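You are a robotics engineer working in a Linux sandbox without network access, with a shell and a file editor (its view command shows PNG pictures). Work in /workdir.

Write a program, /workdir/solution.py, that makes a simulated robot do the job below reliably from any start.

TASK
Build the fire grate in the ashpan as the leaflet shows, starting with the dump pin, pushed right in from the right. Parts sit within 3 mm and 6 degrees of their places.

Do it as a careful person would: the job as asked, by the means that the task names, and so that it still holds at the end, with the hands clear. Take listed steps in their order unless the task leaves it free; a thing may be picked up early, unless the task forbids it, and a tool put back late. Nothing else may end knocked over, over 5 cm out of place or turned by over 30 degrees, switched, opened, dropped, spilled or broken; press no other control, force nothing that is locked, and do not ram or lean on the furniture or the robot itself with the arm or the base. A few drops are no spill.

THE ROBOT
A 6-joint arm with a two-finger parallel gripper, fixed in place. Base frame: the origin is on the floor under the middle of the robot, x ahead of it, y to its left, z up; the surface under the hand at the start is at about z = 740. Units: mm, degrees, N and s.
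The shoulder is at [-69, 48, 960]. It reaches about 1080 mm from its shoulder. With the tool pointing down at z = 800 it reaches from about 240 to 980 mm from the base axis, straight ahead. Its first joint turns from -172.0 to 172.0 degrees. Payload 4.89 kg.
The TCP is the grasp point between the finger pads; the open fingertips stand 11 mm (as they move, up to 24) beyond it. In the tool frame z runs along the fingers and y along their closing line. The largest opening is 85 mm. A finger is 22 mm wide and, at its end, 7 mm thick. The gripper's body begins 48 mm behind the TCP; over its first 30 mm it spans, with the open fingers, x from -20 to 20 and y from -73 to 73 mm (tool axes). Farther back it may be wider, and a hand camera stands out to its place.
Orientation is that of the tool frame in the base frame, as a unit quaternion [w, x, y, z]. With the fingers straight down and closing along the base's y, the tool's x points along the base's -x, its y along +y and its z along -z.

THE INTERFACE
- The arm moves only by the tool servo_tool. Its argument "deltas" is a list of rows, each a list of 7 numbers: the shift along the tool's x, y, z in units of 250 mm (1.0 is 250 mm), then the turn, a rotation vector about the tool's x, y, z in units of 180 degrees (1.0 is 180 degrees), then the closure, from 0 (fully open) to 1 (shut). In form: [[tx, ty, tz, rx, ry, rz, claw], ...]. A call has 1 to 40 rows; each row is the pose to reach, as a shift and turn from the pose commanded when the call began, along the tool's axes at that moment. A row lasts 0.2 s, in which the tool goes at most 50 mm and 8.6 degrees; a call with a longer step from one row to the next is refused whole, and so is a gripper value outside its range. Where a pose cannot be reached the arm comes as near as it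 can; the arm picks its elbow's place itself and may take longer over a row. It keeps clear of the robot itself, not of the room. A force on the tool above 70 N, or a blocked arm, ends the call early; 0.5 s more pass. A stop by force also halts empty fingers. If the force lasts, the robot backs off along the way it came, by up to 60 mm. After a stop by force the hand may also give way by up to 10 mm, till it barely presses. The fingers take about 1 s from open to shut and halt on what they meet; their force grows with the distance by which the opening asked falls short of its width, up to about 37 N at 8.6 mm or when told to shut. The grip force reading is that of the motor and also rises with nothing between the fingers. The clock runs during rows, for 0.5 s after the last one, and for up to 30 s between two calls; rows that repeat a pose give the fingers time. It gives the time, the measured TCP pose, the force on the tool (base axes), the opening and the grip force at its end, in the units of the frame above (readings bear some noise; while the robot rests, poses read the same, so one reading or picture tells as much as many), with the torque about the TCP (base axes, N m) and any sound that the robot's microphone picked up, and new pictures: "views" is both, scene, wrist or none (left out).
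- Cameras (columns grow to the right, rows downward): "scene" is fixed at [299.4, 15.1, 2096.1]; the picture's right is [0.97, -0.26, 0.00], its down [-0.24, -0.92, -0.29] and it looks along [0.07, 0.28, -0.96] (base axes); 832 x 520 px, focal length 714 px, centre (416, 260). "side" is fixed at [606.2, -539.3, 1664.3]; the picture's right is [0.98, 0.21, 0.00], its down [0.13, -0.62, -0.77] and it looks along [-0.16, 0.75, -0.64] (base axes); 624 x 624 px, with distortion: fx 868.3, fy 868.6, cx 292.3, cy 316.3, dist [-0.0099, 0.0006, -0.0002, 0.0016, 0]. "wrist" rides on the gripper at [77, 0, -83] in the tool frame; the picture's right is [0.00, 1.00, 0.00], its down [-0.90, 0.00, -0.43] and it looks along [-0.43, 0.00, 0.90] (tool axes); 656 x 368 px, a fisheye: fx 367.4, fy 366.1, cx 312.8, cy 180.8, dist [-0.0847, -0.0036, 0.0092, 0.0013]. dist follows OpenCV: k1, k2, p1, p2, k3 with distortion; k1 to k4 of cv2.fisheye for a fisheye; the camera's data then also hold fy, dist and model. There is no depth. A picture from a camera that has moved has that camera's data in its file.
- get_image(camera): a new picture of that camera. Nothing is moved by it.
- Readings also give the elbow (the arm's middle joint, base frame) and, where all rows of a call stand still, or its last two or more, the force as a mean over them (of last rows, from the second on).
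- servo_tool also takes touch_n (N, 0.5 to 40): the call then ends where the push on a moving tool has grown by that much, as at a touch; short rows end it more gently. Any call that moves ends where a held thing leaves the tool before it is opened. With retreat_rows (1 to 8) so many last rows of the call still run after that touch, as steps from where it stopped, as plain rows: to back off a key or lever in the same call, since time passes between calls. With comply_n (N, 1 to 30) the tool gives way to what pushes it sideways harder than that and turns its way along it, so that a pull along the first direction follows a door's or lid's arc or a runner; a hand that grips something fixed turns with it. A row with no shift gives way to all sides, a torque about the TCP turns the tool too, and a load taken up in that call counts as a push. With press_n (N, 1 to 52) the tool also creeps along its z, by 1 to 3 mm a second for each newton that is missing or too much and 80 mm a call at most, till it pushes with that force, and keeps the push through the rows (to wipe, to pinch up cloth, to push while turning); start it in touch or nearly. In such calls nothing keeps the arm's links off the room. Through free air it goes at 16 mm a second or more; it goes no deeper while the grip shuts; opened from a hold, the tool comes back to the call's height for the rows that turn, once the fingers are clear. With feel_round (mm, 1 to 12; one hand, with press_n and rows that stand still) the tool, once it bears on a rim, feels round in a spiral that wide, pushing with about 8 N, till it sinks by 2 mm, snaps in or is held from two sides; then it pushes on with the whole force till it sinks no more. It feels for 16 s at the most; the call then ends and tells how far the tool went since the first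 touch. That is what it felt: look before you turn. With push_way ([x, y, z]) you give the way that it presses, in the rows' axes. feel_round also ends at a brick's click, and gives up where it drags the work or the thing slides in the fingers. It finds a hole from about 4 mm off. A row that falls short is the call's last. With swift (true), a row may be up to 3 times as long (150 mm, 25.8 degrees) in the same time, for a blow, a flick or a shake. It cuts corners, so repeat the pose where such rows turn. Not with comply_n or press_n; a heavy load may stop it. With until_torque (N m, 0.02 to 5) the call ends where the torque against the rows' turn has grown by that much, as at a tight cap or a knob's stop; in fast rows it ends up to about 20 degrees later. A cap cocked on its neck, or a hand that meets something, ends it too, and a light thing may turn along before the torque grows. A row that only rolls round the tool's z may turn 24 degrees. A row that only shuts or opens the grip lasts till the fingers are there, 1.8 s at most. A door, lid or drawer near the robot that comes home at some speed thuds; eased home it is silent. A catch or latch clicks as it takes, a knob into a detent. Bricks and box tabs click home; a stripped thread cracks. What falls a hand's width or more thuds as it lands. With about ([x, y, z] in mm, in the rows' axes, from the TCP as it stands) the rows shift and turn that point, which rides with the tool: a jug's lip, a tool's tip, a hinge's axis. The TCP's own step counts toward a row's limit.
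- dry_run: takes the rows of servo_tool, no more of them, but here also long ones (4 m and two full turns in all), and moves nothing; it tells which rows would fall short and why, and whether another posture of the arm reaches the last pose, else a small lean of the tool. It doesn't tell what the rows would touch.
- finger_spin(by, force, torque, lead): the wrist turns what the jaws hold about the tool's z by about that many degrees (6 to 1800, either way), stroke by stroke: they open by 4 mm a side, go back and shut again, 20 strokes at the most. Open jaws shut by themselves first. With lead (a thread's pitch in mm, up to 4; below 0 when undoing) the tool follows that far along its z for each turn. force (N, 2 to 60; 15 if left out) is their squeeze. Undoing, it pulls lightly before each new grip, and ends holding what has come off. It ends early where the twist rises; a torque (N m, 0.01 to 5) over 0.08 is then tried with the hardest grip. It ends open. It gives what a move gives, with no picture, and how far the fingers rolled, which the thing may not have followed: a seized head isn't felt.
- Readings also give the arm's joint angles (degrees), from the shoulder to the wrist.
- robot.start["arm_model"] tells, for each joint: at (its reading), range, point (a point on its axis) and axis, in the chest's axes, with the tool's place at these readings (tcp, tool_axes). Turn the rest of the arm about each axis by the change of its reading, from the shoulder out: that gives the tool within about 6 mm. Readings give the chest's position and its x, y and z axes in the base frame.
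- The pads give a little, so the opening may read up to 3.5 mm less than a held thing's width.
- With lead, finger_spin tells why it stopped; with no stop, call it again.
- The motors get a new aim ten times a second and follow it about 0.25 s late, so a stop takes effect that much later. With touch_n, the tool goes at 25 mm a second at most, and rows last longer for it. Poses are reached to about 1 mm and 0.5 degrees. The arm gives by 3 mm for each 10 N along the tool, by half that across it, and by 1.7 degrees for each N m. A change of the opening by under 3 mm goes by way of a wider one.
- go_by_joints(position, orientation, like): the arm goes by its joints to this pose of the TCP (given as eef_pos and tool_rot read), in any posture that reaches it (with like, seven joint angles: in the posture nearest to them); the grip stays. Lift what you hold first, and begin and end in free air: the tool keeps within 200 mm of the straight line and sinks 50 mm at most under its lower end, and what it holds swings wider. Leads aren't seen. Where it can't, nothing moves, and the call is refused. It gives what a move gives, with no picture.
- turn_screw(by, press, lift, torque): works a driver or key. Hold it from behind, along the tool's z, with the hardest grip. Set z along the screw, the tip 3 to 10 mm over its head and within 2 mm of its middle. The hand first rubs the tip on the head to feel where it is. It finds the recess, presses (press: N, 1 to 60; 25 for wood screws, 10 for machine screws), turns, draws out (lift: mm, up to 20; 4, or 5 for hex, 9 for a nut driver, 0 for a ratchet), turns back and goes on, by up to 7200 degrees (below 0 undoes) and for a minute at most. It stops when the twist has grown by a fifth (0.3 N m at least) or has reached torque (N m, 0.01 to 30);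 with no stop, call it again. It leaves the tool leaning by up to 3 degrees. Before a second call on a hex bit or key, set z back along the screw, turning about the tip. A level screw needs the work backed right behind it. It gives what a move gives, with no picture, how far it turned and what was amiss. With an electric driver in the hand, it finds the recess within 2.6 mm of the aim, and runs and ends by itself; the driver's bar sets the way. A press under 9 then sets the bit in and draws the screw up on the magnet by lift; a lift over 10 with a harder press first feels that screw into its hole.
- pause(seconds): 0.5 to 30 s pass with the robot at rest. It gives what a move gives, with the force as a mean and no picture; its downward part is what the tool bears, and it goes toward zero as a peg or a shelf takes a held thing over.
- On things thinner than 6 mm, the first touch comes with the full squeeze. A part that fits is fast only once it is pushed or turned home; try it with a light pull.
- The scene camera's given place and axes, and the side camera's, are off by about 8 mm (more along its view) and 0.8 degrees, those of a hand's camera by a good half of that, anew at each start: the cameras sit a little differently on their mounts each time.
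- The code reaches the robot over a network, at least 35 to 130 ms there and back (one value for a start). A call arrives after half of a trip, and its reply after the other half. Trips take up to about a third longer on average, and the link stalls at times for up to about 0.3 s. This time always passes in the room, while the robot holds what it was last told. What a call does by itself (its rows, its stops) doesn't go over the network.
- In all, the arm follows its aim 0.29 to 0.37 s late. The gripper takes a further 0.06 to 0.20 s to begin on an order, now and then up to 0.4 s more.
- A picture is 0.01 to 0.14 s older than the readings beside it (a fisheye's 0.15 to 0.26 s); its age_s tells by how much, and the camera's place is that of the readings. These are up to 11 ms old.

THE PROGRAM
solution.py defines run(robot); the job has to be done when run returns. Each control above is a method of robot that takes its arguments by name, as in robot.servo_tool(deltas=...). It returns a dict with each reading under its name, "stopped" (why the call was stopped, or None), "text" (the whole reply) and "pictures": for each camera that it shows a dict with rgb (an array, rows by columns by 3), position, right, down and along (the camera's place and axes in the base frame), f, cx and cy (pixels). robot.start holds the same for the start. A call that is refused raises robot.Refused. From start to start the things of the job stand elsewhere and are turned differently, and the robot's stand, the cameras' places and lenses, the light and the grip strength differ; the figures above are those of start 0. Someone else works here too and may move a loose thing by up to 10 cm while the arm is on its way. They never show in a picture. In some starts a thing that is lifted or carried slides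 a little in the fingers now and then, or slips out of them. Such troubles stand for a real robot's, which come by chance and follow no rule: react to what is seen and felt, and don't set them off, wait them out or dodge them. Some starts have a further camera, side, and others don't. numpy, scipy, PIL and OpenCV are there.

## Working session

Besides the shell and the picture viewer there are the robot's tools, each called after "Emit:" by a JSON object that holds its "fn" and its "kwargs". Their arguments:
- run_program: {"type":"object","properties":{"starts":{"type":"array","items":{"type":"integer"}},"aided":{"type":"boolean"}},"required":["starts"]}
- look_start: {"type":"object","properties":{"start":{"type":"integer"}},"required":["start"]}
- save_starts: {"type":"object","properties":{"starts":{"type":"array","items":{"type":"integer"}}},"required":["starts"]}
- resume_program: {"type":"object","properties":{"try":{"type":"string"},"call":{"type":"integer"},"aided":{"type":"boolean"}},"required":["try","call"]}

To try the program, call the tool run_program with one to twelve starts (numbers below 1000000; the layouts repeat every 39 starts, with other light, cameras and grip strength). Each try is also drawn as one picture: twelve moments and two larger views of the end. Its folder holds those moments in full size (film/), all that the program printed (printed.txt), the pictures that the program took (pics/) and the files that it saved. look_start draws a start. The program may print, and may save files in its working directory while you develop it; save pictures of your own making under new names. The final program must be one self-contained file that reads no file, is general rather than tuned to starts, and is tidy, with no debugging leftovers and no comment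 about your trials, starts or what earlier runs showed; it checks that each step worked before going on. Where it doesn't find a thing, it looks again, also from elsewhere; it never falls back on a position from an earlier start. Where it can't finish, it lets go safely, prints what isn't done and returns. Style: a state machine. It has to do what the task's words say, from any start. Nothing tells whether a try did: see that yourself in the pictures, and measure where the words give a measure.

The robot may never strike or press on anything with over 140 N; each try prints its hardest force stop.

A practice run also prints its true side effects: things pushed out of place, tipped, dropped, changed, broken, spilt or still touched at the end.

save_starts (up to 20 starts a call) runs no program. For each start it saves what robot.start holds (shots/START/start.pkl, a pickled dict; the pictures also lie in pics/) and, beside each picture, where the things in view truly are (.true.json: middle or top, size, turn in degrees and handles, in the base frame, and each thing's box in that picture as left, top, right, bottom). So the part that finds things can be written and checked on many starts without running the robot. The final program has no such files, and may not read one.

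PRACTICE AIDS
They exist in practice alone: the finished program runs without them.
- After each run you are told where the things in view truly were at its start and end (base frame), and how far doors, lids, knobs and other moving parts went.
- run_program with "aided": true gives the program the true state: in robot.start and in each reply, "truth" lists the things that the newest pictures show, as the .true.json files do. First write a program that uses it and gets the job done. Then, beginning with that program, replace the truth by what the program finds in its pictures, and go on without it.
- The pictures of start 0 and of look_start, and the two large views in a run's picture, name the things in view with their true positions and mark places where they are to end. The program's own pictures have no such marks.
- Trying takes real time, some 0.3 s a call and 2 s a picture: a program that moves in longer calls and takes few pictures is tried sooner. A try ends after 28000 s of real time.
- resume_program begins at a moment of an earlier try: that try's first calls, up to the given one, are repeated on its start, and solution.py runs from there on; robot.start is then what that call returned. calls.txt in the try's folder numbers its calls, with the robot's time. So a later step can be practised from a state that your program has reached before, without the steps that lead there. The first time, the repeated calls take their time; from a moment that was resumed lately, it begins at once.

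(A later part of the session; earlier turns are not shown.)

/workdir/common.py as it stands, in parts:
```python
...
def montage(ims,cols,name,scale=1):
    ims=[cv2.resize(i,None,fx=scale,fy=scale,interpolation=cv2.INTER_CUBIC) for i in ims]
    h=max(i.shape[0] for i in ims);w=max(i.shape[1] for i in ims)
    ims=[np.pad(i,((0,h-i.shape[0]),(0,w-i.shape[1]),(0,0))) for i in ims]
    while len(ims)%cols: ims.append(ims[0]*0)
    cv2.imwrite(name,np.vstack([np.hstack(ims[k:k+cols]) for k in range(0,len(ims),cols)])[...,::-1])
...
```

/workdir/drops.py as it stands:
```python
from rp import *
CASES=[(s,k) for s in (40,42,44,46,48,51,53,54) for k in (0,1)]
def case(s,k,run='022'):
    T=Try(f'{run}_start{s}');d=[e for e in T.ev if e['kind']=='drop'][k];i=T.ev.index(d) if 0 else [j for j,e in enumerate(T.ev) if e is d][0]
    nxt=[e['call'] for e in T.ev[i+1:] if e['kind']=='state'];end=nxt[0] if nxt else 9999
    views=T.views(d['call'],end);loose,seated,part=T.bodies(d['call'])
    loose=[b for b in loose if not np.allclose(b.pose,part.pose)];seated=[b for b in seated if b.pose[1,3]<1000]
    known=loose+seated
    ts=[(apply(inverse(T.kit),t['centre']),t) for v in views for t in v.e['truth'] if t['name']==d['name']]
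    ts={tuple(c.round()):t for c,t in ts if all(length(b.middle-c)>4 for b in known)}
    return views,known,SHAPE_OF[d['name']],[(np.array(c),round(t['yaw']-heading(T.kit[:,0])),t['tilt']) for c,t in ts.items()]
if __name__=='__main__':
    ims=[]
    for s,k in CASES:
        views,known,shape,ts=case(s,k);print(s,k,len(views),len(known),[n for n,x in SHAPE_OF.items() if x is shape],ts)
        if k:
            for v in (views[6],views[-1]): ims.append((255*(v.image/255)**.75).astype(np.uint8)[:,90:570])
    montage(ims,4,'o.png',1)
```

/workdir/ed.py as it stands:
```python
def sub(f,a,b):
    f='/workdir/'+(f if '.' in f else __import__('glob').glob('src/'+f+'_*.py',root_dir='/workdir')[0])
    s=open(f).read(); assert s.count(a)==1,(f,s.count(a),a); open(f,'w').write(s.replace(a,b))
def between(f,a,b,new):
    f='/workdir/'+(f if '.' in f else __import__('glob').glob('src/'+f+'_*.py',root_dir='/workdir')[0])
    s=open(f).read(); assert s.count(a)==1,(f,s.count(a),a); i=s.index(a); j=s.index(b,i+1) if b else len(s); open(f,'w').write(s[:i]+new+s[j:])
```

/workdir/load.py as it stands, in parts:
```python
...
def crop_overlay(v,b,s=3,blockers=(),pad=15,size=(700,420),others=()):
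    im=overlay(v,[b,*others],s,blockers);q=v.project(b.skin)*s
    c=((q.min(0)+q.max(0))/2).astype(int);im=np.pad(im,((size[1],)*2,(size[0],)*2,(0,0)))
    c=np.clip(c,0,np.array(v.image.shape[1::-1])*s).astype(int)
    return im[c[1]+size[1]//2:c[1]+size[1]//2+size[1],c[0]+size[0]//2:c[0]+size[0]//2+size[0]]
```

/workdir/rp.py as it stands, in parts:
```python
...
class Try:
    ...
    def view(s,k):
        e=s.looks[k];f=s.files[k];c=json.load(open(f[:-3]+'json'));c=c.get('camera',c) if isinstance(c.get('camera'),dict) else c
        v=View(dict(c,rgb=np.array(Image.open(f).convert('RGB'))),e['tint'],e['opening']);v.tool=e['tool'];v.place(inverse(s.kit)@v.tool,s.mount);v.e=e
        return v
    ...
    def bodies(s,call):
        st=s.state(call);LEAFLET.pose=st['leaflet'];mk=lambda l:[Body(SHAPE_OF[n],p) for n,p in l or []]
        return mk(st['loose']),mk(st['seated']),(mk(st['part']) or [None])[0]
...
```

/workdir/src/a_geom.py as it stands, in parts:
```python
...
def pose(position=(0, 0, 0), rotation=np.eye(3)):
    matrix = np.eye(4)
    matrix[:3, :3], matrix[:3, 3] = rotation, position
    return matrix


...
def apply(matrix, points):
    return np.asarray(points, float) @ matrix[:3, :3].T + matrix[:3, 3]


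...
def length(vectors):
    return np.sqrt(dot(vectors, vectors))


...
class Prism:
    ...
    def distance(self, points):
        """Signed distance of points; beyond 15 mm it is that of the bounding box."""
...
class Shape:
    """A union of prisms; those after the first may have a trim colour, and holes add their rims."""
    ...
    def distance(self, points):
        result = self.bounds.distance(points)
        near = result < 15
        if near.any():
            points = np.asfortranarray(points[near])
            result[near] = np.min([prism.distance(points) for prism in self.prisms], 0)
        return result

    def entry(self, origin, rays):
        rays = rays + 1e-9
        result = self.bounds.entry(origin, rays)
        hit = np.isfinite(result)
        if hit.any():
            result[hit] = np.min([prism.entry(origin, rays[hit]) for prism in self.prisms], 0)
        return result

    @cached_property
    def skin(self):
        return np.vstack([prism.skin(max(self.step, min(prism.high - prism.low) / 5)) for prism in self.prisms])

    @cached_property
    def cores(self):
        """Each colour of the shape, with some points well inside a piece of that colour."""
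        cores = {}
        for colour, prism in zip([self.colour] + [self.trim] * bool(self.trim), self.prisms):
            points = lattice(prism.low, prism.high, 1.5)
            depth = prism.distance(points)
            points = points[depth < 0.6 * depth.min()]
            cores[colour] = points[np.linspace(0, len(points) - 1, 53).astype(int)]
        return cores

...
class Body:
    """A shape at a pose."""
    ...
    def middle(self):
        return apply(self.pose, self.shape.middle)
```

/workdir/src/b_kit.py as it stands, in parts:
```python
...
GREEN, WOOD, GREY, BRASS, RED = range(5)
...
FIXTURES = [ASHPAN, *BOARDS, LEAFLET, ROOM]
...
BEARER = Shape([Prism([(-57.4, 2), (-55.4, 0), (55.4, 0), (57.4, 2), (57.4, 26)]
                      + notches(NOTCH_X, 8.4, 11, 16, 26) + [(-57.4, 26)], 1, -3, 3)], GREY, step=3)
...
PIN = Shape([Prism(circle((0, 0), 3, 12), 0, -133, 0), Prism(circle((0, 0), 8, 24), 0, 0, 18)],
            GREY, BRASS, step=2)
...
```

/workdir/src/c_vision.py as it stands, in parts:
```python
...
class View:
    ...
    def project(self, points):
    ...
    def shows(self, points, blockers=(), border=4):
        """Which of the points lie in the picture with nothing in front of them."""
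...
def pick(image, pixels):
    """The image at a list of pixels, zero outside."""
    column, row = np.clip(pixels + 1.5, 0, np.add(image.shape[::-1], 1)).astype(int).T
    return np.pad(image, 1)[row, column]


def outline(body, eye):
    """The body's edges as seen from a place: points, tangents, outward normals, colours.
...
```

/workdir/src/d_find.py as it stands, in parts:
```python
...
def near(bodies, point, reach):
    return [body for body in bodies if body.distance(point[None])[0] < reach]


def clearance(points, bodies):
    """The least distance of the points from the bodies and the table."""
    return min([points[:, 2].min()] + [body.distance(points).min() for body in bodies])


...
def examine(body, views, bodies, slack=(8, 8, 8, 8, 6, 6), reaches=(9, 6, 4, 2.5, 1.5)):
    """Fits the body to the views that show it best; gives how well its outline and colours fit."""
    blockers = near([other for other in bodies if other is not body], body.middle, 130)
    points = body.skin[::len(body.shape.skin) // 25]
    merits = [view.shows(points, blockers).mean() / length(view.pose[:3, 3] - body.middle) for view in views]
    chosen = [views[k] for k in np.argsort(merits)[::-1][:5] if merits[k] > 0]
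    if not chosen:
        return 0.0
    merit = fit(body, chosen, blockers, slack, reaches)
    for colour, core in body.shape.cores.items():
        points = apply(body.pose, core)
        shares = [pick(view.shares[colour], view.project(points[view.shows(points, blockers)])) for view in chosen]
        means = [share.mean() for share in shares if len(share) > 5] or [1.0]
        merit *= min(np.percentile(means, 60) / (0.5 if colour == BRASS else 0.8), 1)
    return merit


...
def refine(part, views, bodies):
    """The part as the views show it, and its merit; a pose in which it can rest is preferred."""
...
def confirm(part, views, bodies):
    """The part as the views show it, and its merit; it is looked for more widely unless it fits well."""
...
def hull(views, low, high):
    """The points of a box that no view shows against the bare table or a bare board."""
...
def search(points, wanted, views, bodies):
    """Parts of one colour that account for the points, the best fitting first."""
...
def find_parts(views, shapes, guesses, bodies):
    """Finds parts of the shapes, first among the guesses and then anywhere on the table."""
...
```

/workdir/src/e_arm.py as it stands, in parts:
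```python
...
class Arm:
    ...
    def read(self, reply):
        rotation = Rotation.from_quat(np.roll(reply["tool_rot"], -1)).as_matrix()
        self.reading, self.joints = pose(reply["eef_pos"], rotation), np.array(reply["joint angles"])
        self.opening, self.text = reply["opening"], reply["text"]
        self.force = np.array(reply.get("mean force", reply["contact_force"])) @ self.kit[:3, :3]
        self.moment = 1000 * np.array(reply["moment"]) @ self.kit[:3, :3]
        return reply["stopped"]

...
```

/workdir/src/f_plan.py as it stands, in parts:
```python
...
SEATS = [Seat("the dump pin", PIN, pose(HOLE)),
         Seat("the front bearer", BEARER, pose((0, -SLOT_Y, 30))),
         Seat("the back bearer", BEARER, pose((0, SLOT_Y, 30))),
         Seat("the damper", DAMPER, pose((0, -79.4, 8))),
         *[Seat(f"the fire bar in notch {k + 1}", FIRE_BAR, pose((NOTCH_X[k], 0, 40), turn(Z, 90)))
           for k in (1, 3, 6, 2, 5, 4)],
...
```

View /workdir/o.png

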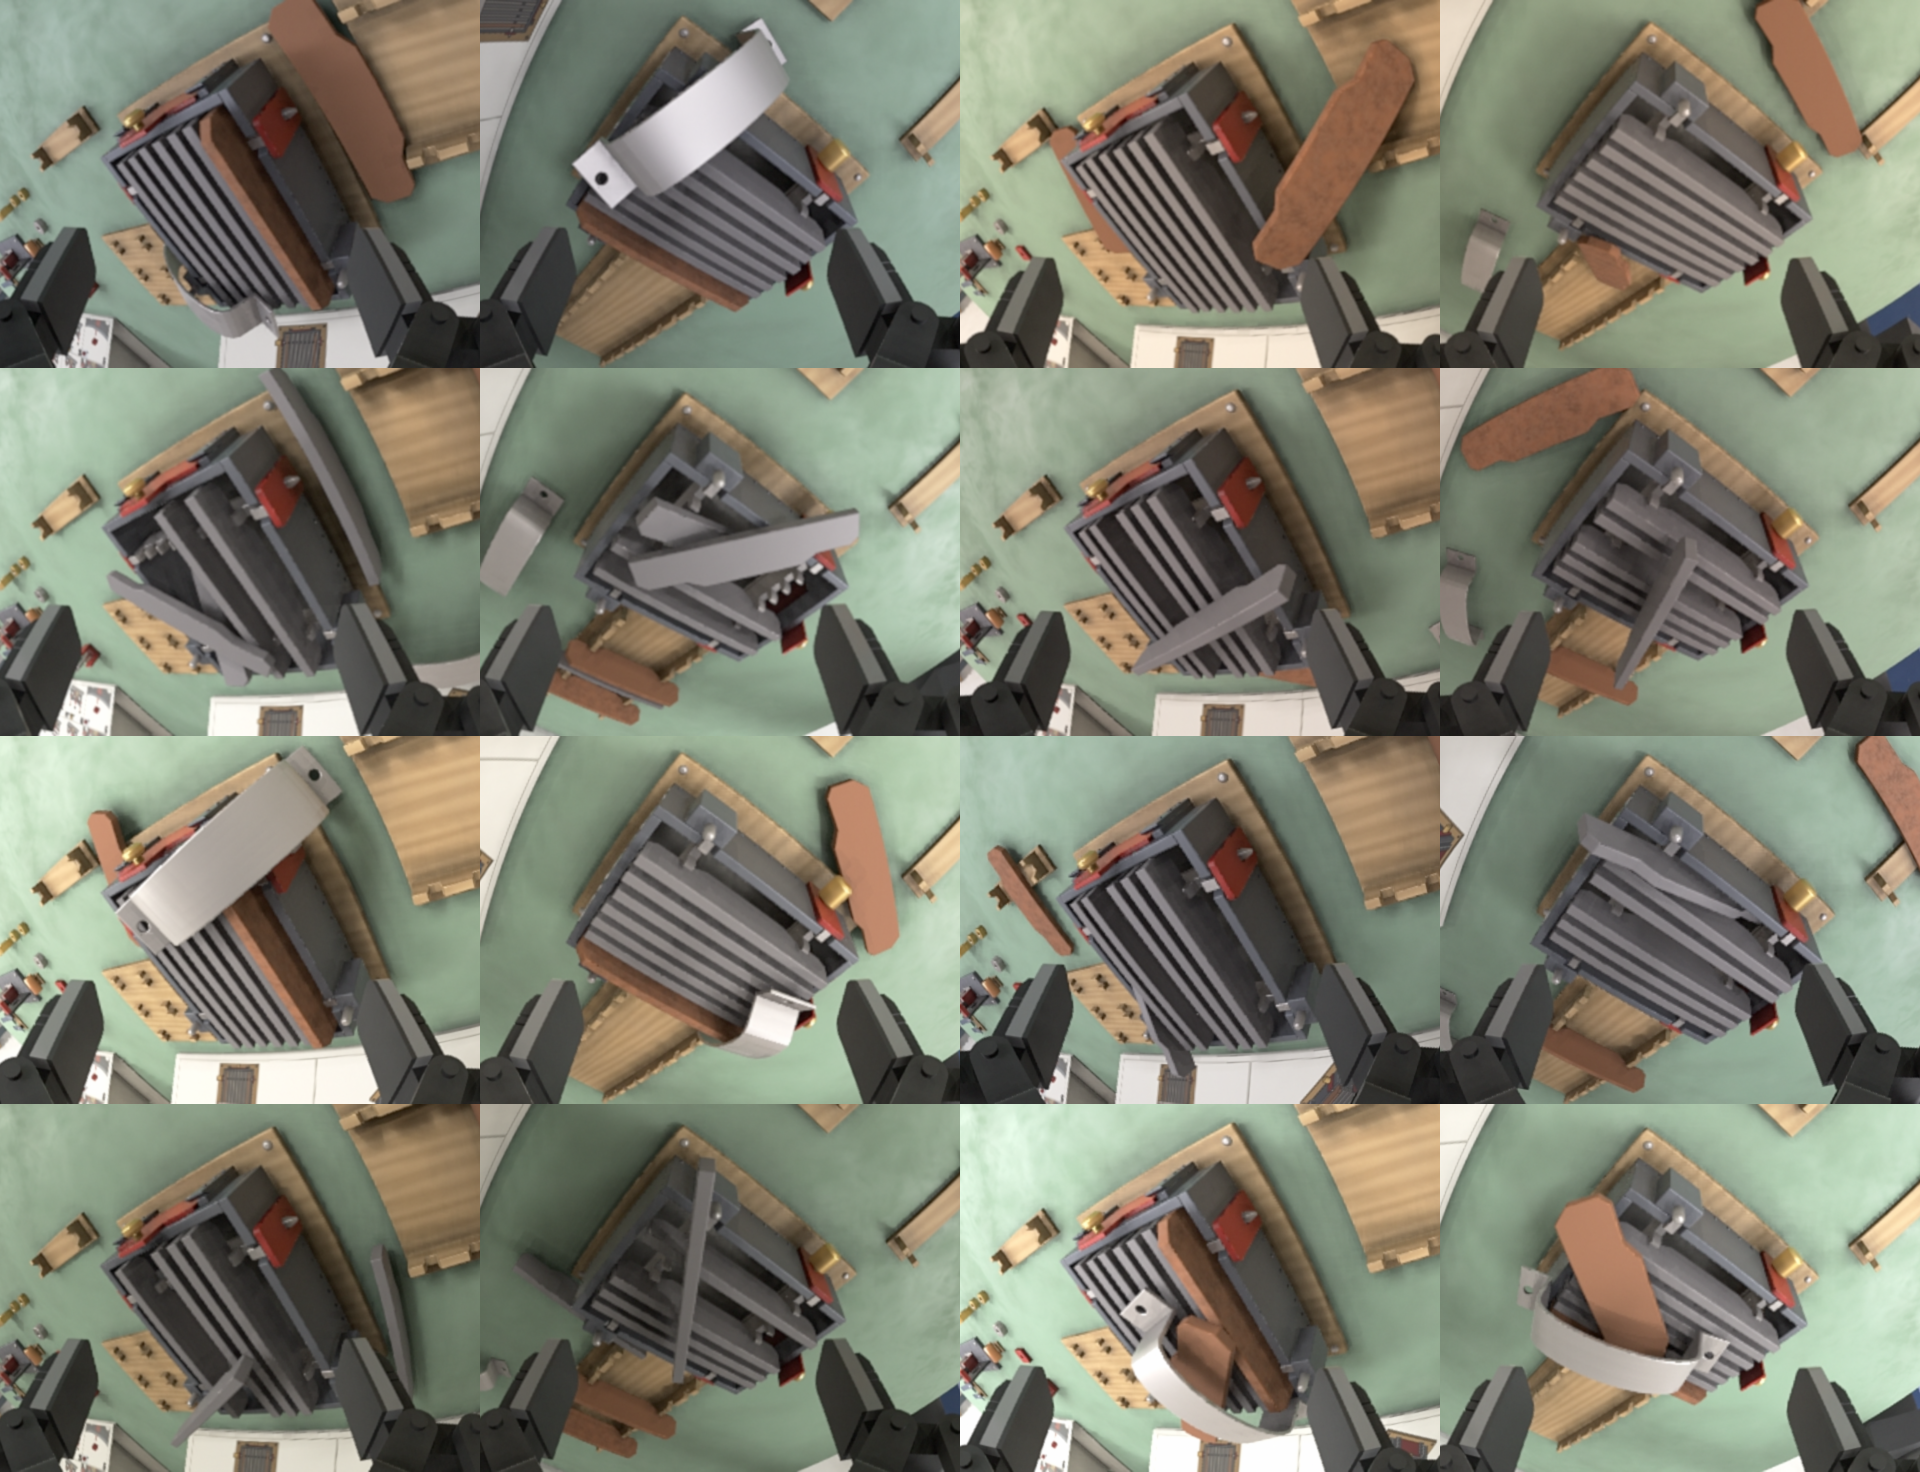

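```bash
cd /workdir && python3 - <<'E'
from ed import *
sub('d','''        points = apply(body.pose, core)
        shares = [pick(view.shares[colour], view.project(points[view.shows(points, blockers)])) for view in chosen]
''','''        points = apply(body.pose, core)
        screens = blockers + [Body(body.shape.trunk, body.pose)] * (colour != body.shape.colour)
        shares = [pick(view.shares[colour], view.project(points[view.shows(points, screens)])) for view in chosen]
''')
sub('a','''    @cached_property
    def cores(self):''','''    @cached_property
    def trunk(self):
        """The shape without its trim."""
        return Shape(self.prisms[:1])

    @cached_property
    def cores(self):''')
E
cat > t_d0.py <<'E'
from drops import *
def desc(b): return '%s%s'%(b.middle.round().astype(int),Rotation.from_matrix(b.pose[:3,:3]).as_euler('xyz',degrees=True).round().astype(int))
if __name__=='__main__':
  for s,k in CASES[int(sys.argv[1])::2]:
    views,known,shape,ts=case(s,k);t0=time.time()
    f=find_parts(views,[shape]*len(ts),[],FIXTURES+known)
    print(s,k,[c for c,_,_ in ts],[desc(b) for b in f],'%.0fs'%(time.time()-t0),flush=True)
E
(OMP_NUM_THREADS=1 timeout 500 python3 t_d0.py 0 > /tmp/a0 & OMP_NUM_THREADS=1 timeout 500 python3 t_d0.py 1 > /tmp/a1; wait); cat /tmp/a0 /tmp/a1
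```

```text
40 0 [array([-96., -31.,  10.])] ['[-96 -30  11][90  1 93]'] 2s
42 0 [array([-20., -10.,  86.])] ['[-7  2 86][ 0  0 43]'] 32s
44 0 [array([19.,  7., 44.])] [] 3s
46 0 [array([-23.,   4.,  82.])] ['[-23   4  82][ 1  0 20]'] 6s
48 0 [array([ 92., -64.,   9.])] ['[ 93 -64   9][96  3 62]'] 2s
51 0 [array([19., 45., 71.])] ['[19 45 71][ 89   0 100]'] 5s
53 0 [array([-19.,  -0.,  54.])] [] 2s
54 0 [array([18., 23., 86.])] ['[18 23 87][ 1  0 55]'] 20s
40 1 [array([54., 48., 56.])] ['[51 49 59][  1 -31 160]'] 10s
42 1 [array([-103.,  -11.,   39.]), array([118., -25.,   8.])] ['[118 -25   9][77 -2 76]', '[-103  -11   40][-107  -23   35]'] 3s
44 1 [array([39.,  4., 65.]), array([19.,  7., 44.])] ['[38  4 65][ 95  -7 140]'] 7s
46 1 [array([ 18., 129.,   8.])] ['[ 17 129   7][ 93   3 148]'] 2s
48 1 [array([-47., -64.,  56.])] [] 21s
51 1 [array([178., -79.,   8.])] ['[178 -79   8][-90   3  84]'] 2s
53 1 [array([29., 38., 82.]), array([-19.,  -0.,  54.])] [] 8s
54 1 [array([-20.,  30.,  83.])] [] 14s
```

```bash
cd /workdir && cat > proto.py <<'E'
from drops import *
from t_d0 import desc
def strange_edges(view, bodies):
    edges = cv2.Canny((15 * np.sqrt(view.image + 20)).astype(np.uint8), 14, 28, L2gradient=True)
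    for body in bodies:
        points, tangents = outline(body, view.pose[:3, 3])[:2]
        seen = view.shows(points, near(bodies, body.middle, 130), 0)
        ends = points[seen, None] + 2.2 * tangents[seen, None] * [[-1], [1]]
        cv2.polylines(edges, list(np.int32(view.project(ends) * 16)), False, 0, 3, shift=4)
    return cv2.dilate(edges, np.ones((3, 3))) > 0
if __name__=='__main__':
    ims=[]
    for s,k in [(44,0),(48,1),(53,1),(54,1)]:
        views,known,shape,ts=case(s,k)
        for v in (views[1],views[8],views[-1]):
            t0=time.time();e=strange_edges(v,FIXTURES[:5]+known)
            im=(255*(v.image/255)**.75).astype(np.uint8);im[e]=(255,0,255);ims.append(im[:,60:600])
    print(time.time()-t0)
    montage(ims,3,'o.png',1)
E
python3 proto.py
```

```text
0.0678253173828125
```

View /workdir/o.png

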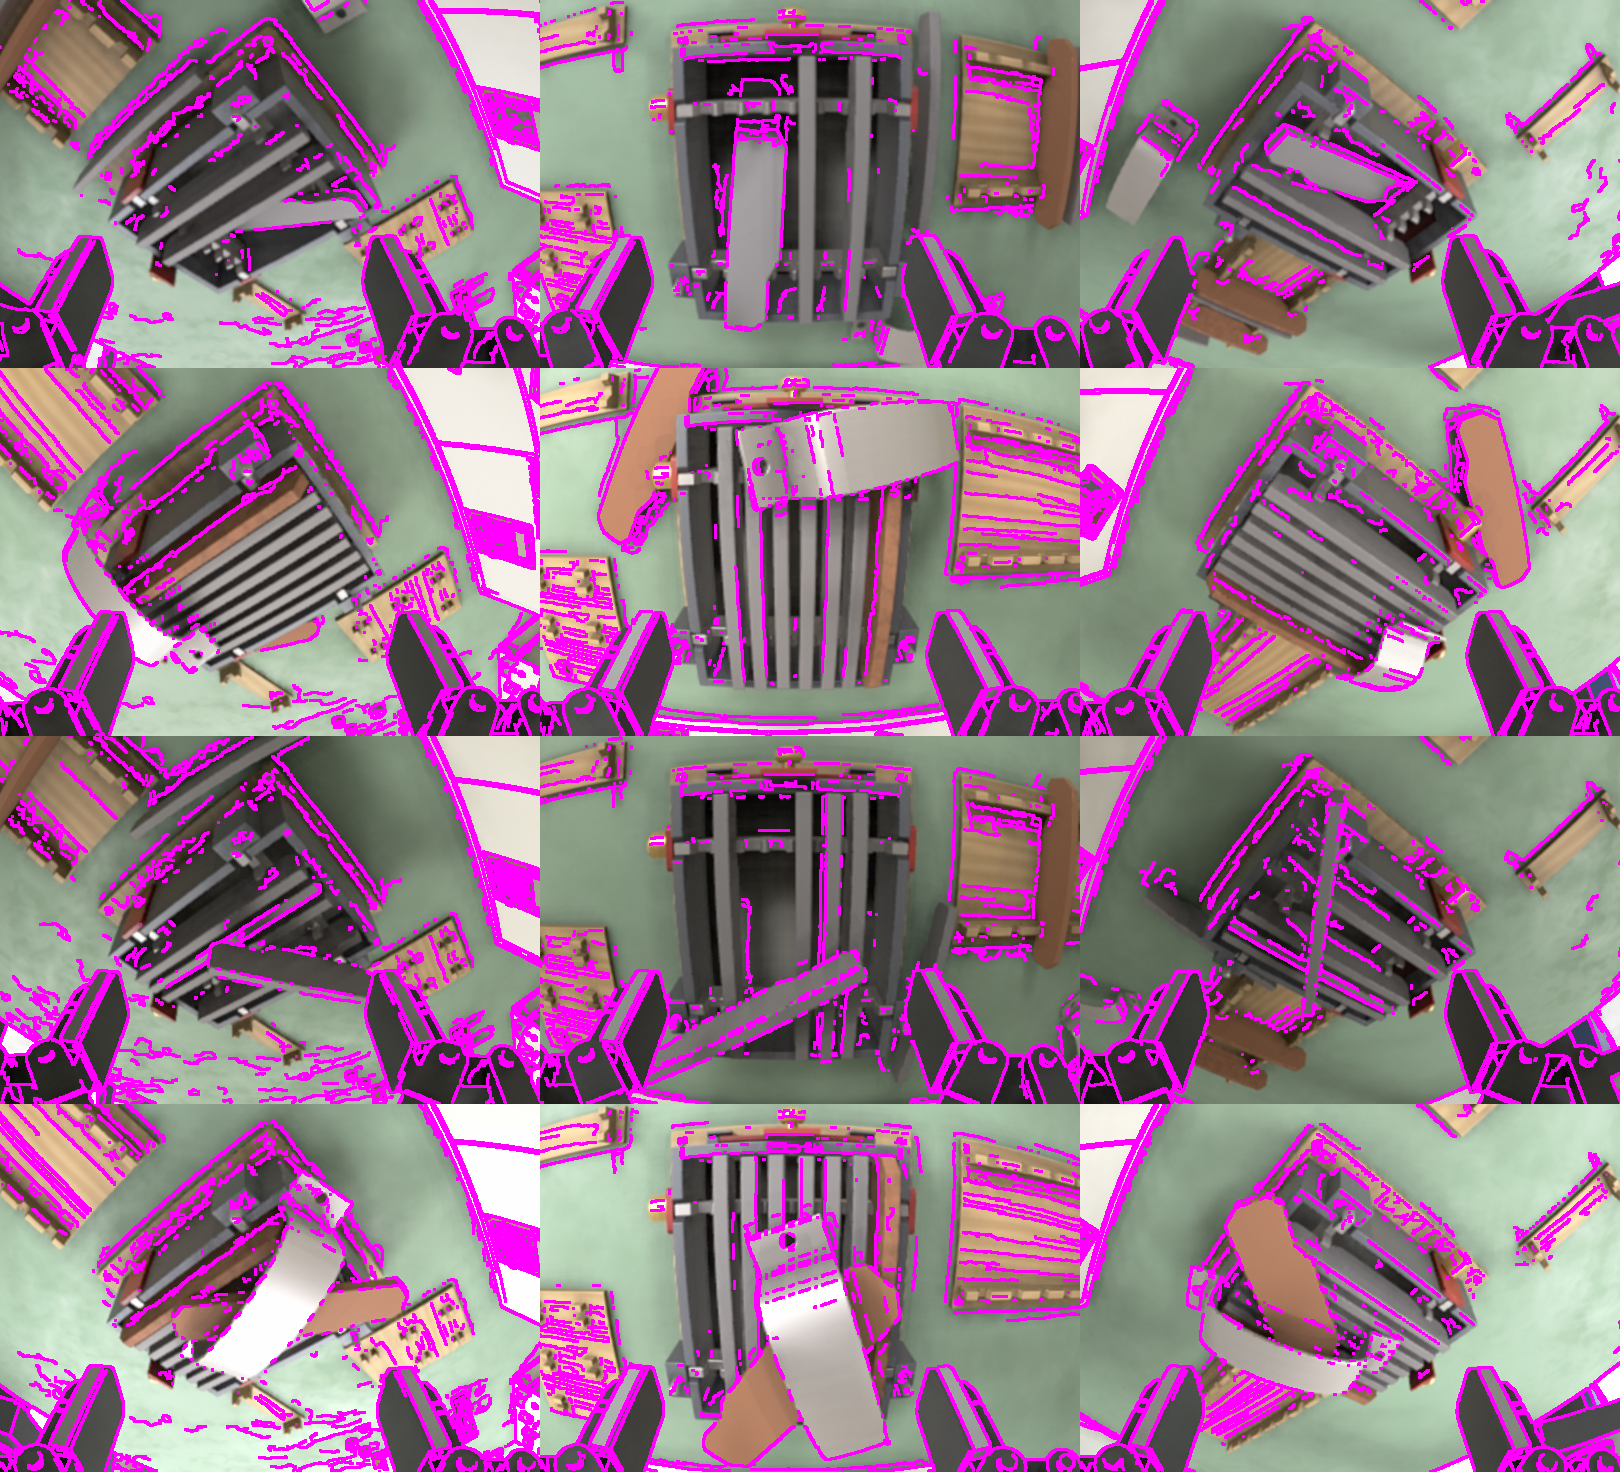

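```bash
cd /workdir && cat > proto.py <<'E'
from drops import *
from t_d0 import desc
def direction(steps):
    """In which of twelve directions each step in a picture runs."""
    return (np.arctan2(steps[..., 1], steps[..., 0]) * (12 / np.pi) + 24.5).astype(int) % 12

def strange_edges(view, bodies):
    """For each direction, the distance of each pixel from an edge that no known body accounts for."""
    image = 15 * np.sqrt(view.image + 20)
    edges = cv2.Canny(image.astype(np.uint8), 14, 28, L2gradient=True)
    down, right = np.gradient(cv2.GaussianBlur(image.mean(2), (0, 0), 1))
    runs = direction(np.dstack([-down, right]))
    lines = []
    for body in bodies:
        points, tangents = outline(body, view.pose[:3, 3])[:2]
        seen = view.shows(points, near(bodies, body.middle, 130), 0)
        lines += list(view.project(points[seen, None] + 2.2 * tangents[seen, None] * [[-1], [1]]))
    lines, maps = np.array(lines), []
    for k in range(12):
        alike = edges * ((runs - k + 1) % 12 < 3)
        known = lines[(direction(lines[:, 1] - lines[:, 0]) - k + 2) % 12 < 5]
        cv2.polylines(alike, list(np.int32(known * 16)), False, 0, 4, shift=4)
        maps.append(cv2.distanceTransform(np.uint8(alike == 0), cv2.DIST_L2, 3))
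    return np.pad(maps, ((0, 0), (1, 1), (1, 1)), constant_values=99)

def rummage(shape, places, views, bodies,N=40000,seed=0):
    rng = np.random.default_rng(seed)
    maps = [strange_edges(view, bodies) for view in views]
    edges = shape.edges[0]
    def scores(turns, middles, width,count):
        chosen=edges[rng.choice(len(edges),count,False)]
        ends = np.float32(np.stack([chosen[:, 0], chosen[:, 0] + chosen[:, 1]]) - shape.middle)
        world = ends[:, None] @ np.float32(turns.as_matrix().transpose(0, 2, 1)) + np.float32(middles)[:, None]
        total = 0
        for view, gaps in zip(views, maps):
            first, second = view.project(world)
            column, row = np.moveaxis(np.clip(first + 1.5, 0, np.subtract(gaps.shape[:0:-1], 1)).astype(int), -1, 0)
            total += np.maximum(1 - gaps[direction(second - first), row, column] / width, 0).mean(1)
        return total / len(views)
    turns = Rotation.from_euler("xyz", rng.uniform(-1, 1, (N, 3)) * (180, 40, 180), degrees=True)
    middles = rng.choice(places, N)
    order = np.argsort(-scores(turns, middles, 14,24))
    for keep, tries, step in ((2000, 10, 6), (800, 16, 4), (300, 24, 3), (120, 40, 2), (60, 60, 1.5), (40, 60, 1)):
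        order = np.repeat(order[:keep], tries)
        noise = rng.normal(0, step, (len(order), 6)) * (2, 1, 1, 3, 0.8, 0.8) * (np.arange(len(order)) % tries > 0)[:, None]
        turns, middles = turns[order] * Rotation.from_rotvec(noise[:, 3:], degrees=True), middles[order] + turns[order].apply(noise[:, :3])
        score = scores(turns, middles, 2 + 2 * step, 40 if step>2 else 80).reshape(keep, tries)
        best = np.argsort(-score.max(1))
        order = best * tries + score.argmax(1)[best]
    return [(Body(shape, pose(middles[k], turns[k].as_matrix()) @ pose(-shape.middle)),score.ravel()[k]) for k in order]
if __name__=='__main__':
  for s,k in CASES[int(sys.argv[1])::2]:
    views,known,shape,ts=case(s,k);t0=time.time();bodies=FIXTURES+known
    places=hull(views,(-130,-140,5),(130,140,100));places=places[np.min([b.distance(places.astype(float)) for b in bodies],0)>2]
    vs=[views[i] for i in (1,6,8,12)]+[views[0]]
    f=rummage(shape,places,vs,near(bodies,np.zeros(3),200));t1=time.time()
    out=[]
    for b,sc in f:
        if all(length(b.middle-o.middle)>6 for o,_,_ in out) and len(out)<6:
            m=examine(b,views,bodies);out.append((b,m,sc))
    out.sort(key=lambda e:-e[1])
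    print(s,k,[c for c,_,_ in ts],['%s %.2f %.2f %.0f'%(desc(b),m,sc,clearance(b.skin,bodies)) for b,m,sc in out[:2]],'%.0fs %.0fs'%(t1-t0,time.time()-t1),flush=True)
E
cat > par.sh <<'E'
#!/bin/bash
(OMP_NUM_THREADS=1 timeout 560 python3 $1 0 > /tmp/a0 2>&1 & OMP_NUM_THREADS=1 timeout 560 python3 $1 1 > /tmp/a1 2>&1; wait); cat /tmp/a0 /tmp/a1 | sed 's/array//g; s/  */ /g'
E
chmod +x par.sh; ./par.sh proto.py
```

```text
Traceback (most recent call last):
 File "/workdir/proto.py", line 56, in <module>
 f=rummage(shape,places,vs,near(bodies,np.zeros(3),200));t1=time.time()
 File "/workdir/proto.py", line 28, in rummage
 maps = [strange_edges(view, bodies) for view in views]
 ~~~~~~~~~~~~~^^^^^^^^^^^^^^
 File "/workdir/proto.py", line 15, in strange_edges
 points, tangents = outline(body, view.pose[:3, 3])[:2]
 ~~~~~~~^^^^^^^^^^^^^^^^^^^^^^^^
 File "/workdir/src/c_vision.py", line 80, in outline
 (colours * silhouette)[keep])
 ~~~~~~~~^~~~~~~~~~~~
TypeError: unsupported operand type(s) for *: 'NoneType' and 'bool'
Traceback (most recent call last):
 File "/workdir/proto.py", line 56, in <module>
 f=rummage(shape,places,vs,near(bodies,np.zeros(3),200));t1=time.time()
 File "/workdir/proto.py", line 28, in rummage
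 maps = [strange_edges(view, bodies) for view in views]
 ~~~~~~~~~~~~~^^^^^^^^^^^^^^
 File "/workdir/proto.py", line 15, in strange_edges
 points, tangents = outline(body, view.pose[:3, 3])[:2]
 ~~~~~~~^^^^^^^^^^^^^^^^^^^^^^^^
 File "/workdir/src/c_vision.py", line 80, in outline
 (colours * silhouette)[keep])
 ~~~~~~~~^~~~~~~~~~~~
TypeError: unsupported operand type(s) for *: 'NoneType' and 'bool'
```

```bash
cd /workdir && sed -i 's/rummage(shape,places,vs,near(bodies,np.zeros(3),200))/rummage(shape,places,vs,[b for b in near(bodies,np.zeros(3),200) if b.shape.colour])/' proto.py && ./par.sh proto.py
```

```text
40 0 [([-96., -31., 10.])] ['[-96 -30 11][90 1 93] 0.71 0.30 0', '[ -4 141 71][26 38 18] 0.00 0.29 7'] 6s 0s
42 0 [([-20., -10., 86.])] ['[-20 -10 86][ 0 0 42] 0.89 0.36 -0', '[-20 -10 86][ 0 0 42] 0.89 0.46 -0'] 5s 1s
44 0 [([19., 7., 44.])] ['[19 6 44][-92 24 -94] 0.86 0.40 -1', '[19 7 44][ 93 -24 86] 0.84 0.27 -0'] 6s 1s
46 0 [([-23., 4., 82.])] ['[ 2 46 38][ 151 -18 -150] 0.65 0.41 -4', '[-18 34 47][30 20 32] 0.59 0.42 -3'] 6s 1s
48 0 [([ 92., -64., 9.])] ['[ 93 -64 9][97 3 62] 0.88 0.41 -0', '[ 93 -64 9][96 3 62] 0.87 0.37 -0'] 5s 1s
51 0 [([19., 45., 71.])] ['[19 45 71][-89 0 -80] 0.83 0.43 -0', '[19 45 71][ 89 0 100] 0.83 0.33 -0'] 5s 1s
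53 0 [([-19., -0., 54.])] ['[-19 0 54][-1 0 90] 0.93 0.34 -1', '[-18 0 54][-6 0 90] 0.70 0.37 -1'] 6s 1s
54 0 [([18., 23., 86.])] ['[18 23 87][ 0 0 55] 0.90 0.36 0', '[18 23 87][ 0 0 -125] 0.90 0.32 0'] 6s 1s
40 1 [([54., 48., 56.])] ['[55 48 57][ 0 34 -20] 0.76 0.27 1', '[55 48 57][ 0 34 -20] 0.76 0.40 1'] 6s 1s
42 1 [([-103., -11., 39.]), ([118., -25., 8.])] ['[118 -25 9][76 -2 75] 0.86 0.52 0', '[-103 -11 40][ 107 23 -145] 0.74 0.51 1'] 5s 1s
44 1 [([39., 4., 65.]), ([19., 7., 44.])] ['[38 4 65][-95 7 -40] 0.84 0.47 -0', '[38 4 65][-95 7 -40] 0.82 0.41 -0'] 5s 1s
46 1 [([ 18., 129., 8.])] ['[ 17 129 7][ 93 3 148] 0.79 0.43 -1', '[-28 16 70][ -28 -9 -156] 0.00 0.42 -3'] 5s 1s
48 1 [([-47., -64., 56.])] ['[-46 -65 57][ -1 -33 12] 0.62 0.25 -0', '[-47 -57 53][ 70 36 -163] 0.24 0.22 -7'] 5s 1s
51 1 [([178., -79., 8.])] ['[ 90 134 51][ 52 -37 -31] 0.00 0.25 -4', '[ 49 119 56][-100 -43 -72] 0.00 0.30 -6'] 5s 0s
53 1 [([29., 38., 82.]), ([-19., -0., 54.])] ['[29 38 83][-1 0 32] 0.82 0.41 1', '[15 30 83][ 1 0 -148] 0.62 0.38 1'] 5s 1s
54 1 [([-20., 30., 83.])] ['[-20 30 84][ 2 6 110] 0.72 0.34 1', '[-20 30 84][ -2 -6 -70] 0.72 0.24 1'] 6s 1s
```

```bash
cd /workdir && python3 - <<'E'
import glob,re,collections,numpy as np
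D=collections.defaultdict(list);L=collections.defaultdict(list)
for f in sorted(glob.glob('runs/02[12]_*/trace.txt')):
    ls=open(f).read().split('\n')
    for i,l in enumerate(ls):
        m=re.search(r'confirm (.*?) q (\S+)',l)
        if m and not any('SETBACK' in x for x in ls[i+1:i+2]): D[m.group(1)].append(float(m.group(2)))
        m=re.search(r'inspect (.*?) q (\S+)',l)
        if m and 'LOCATE' in ls[i+1]: L[m.group(1)].append(float(m.group(2)))
for k,v in D.items(): print('confirm',k,len(v),np.sort(v)[:6],np.median(v))
for k,v in L.items(): print('locate',k,len(v),np.sort(v)[:6],np.median(v))
E
cat > t_a.py <<'E'
from drops import *
from t_d0 import desc
T=Try('022_start49');loose,seated,part=T.bodies(200);views=T.views(194,235)
b,m=confirm(Body(BEARER,SEATS[1].pose),views,FIXTURES+seated);print(desc(b),m)
b,m=confirm(part,views,FIXTURES+seated);print(desc(b),m)
T=Try('021_start64');loose,seated,part=T.bodies(699);views=T.views(680,699);print(len(views))
pin=[b for b in seated if b.shape is PIN][0];oth=FIXTURES+[b for b in seated if b is not pin]
s=Body(PIN,pin.pose);print(examine(s,views,oth,(2,)*6,(4,2.5,1.5)),s.pose[:3,3])
r,m=refine(pin,views,oth);print(m,r.pose[:3,3])
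montage([crop_overlay(v,Body(Shape(PIN.prisms[1:],BRASS),p.pose),5,oth,size=(300,260)) for p in (s,r) for v in views[-4:]],4,'o.png',1)
E
python3 t_a.py
```

```text
confirm dump pin 20 [0.52 0.62 0.64 0.7  0.7  0.71] 0.755
confirm toothed bearer 42 [0.46 0.49 0.5  0.53 0.55 0.55] 0.765
confirm red damper 25 [0.42 0.5  0.53 0.53 0.54 0.54] 0.69
confirm grey fire bar 92 [0.82 0.84 0.84 0.84 0.85 0.86] 0.91
confirm tall side bar 19 [0.85 0.88 0.88 0.89 0.89 0.9 ] 0.91
confirm steel fire arch 8 [0.87 0.88 0.88 0.89 0.89 0.9 ] 0.89
locate dump pin 24 [0.84 0.84 0.84 0.84 0.84 0.85] 0.88
locate toothed bearer 49 [0.41 0.62 0.63 0.64 0.65 0.65] 0.73
locate red damper 19 [0.65 0.66 0.75 0.76 0.76 0.76] 0.79
locate grey fire bar 132 [0.58 0.62 0.67 0.7  0.71 0.71] 0.935
locate tall side bar 26 [0.88 0.88 0.9  0.9  0.91 0.91] 0.95
locate steel fire arch 11 [0.81 0.87 0.87 0.87 0.89 0.89] 0.89
[ -1 -45  45][ 0  1 -1] 0.5225459500780587
[  0 -46  55][-1 -8 -1] 0.5994480403016407
6
0.589507282247471 [ 62.64 -45.55  26.74]
0.5614409094922699 [ 62.46 -45.41  26.87]
```

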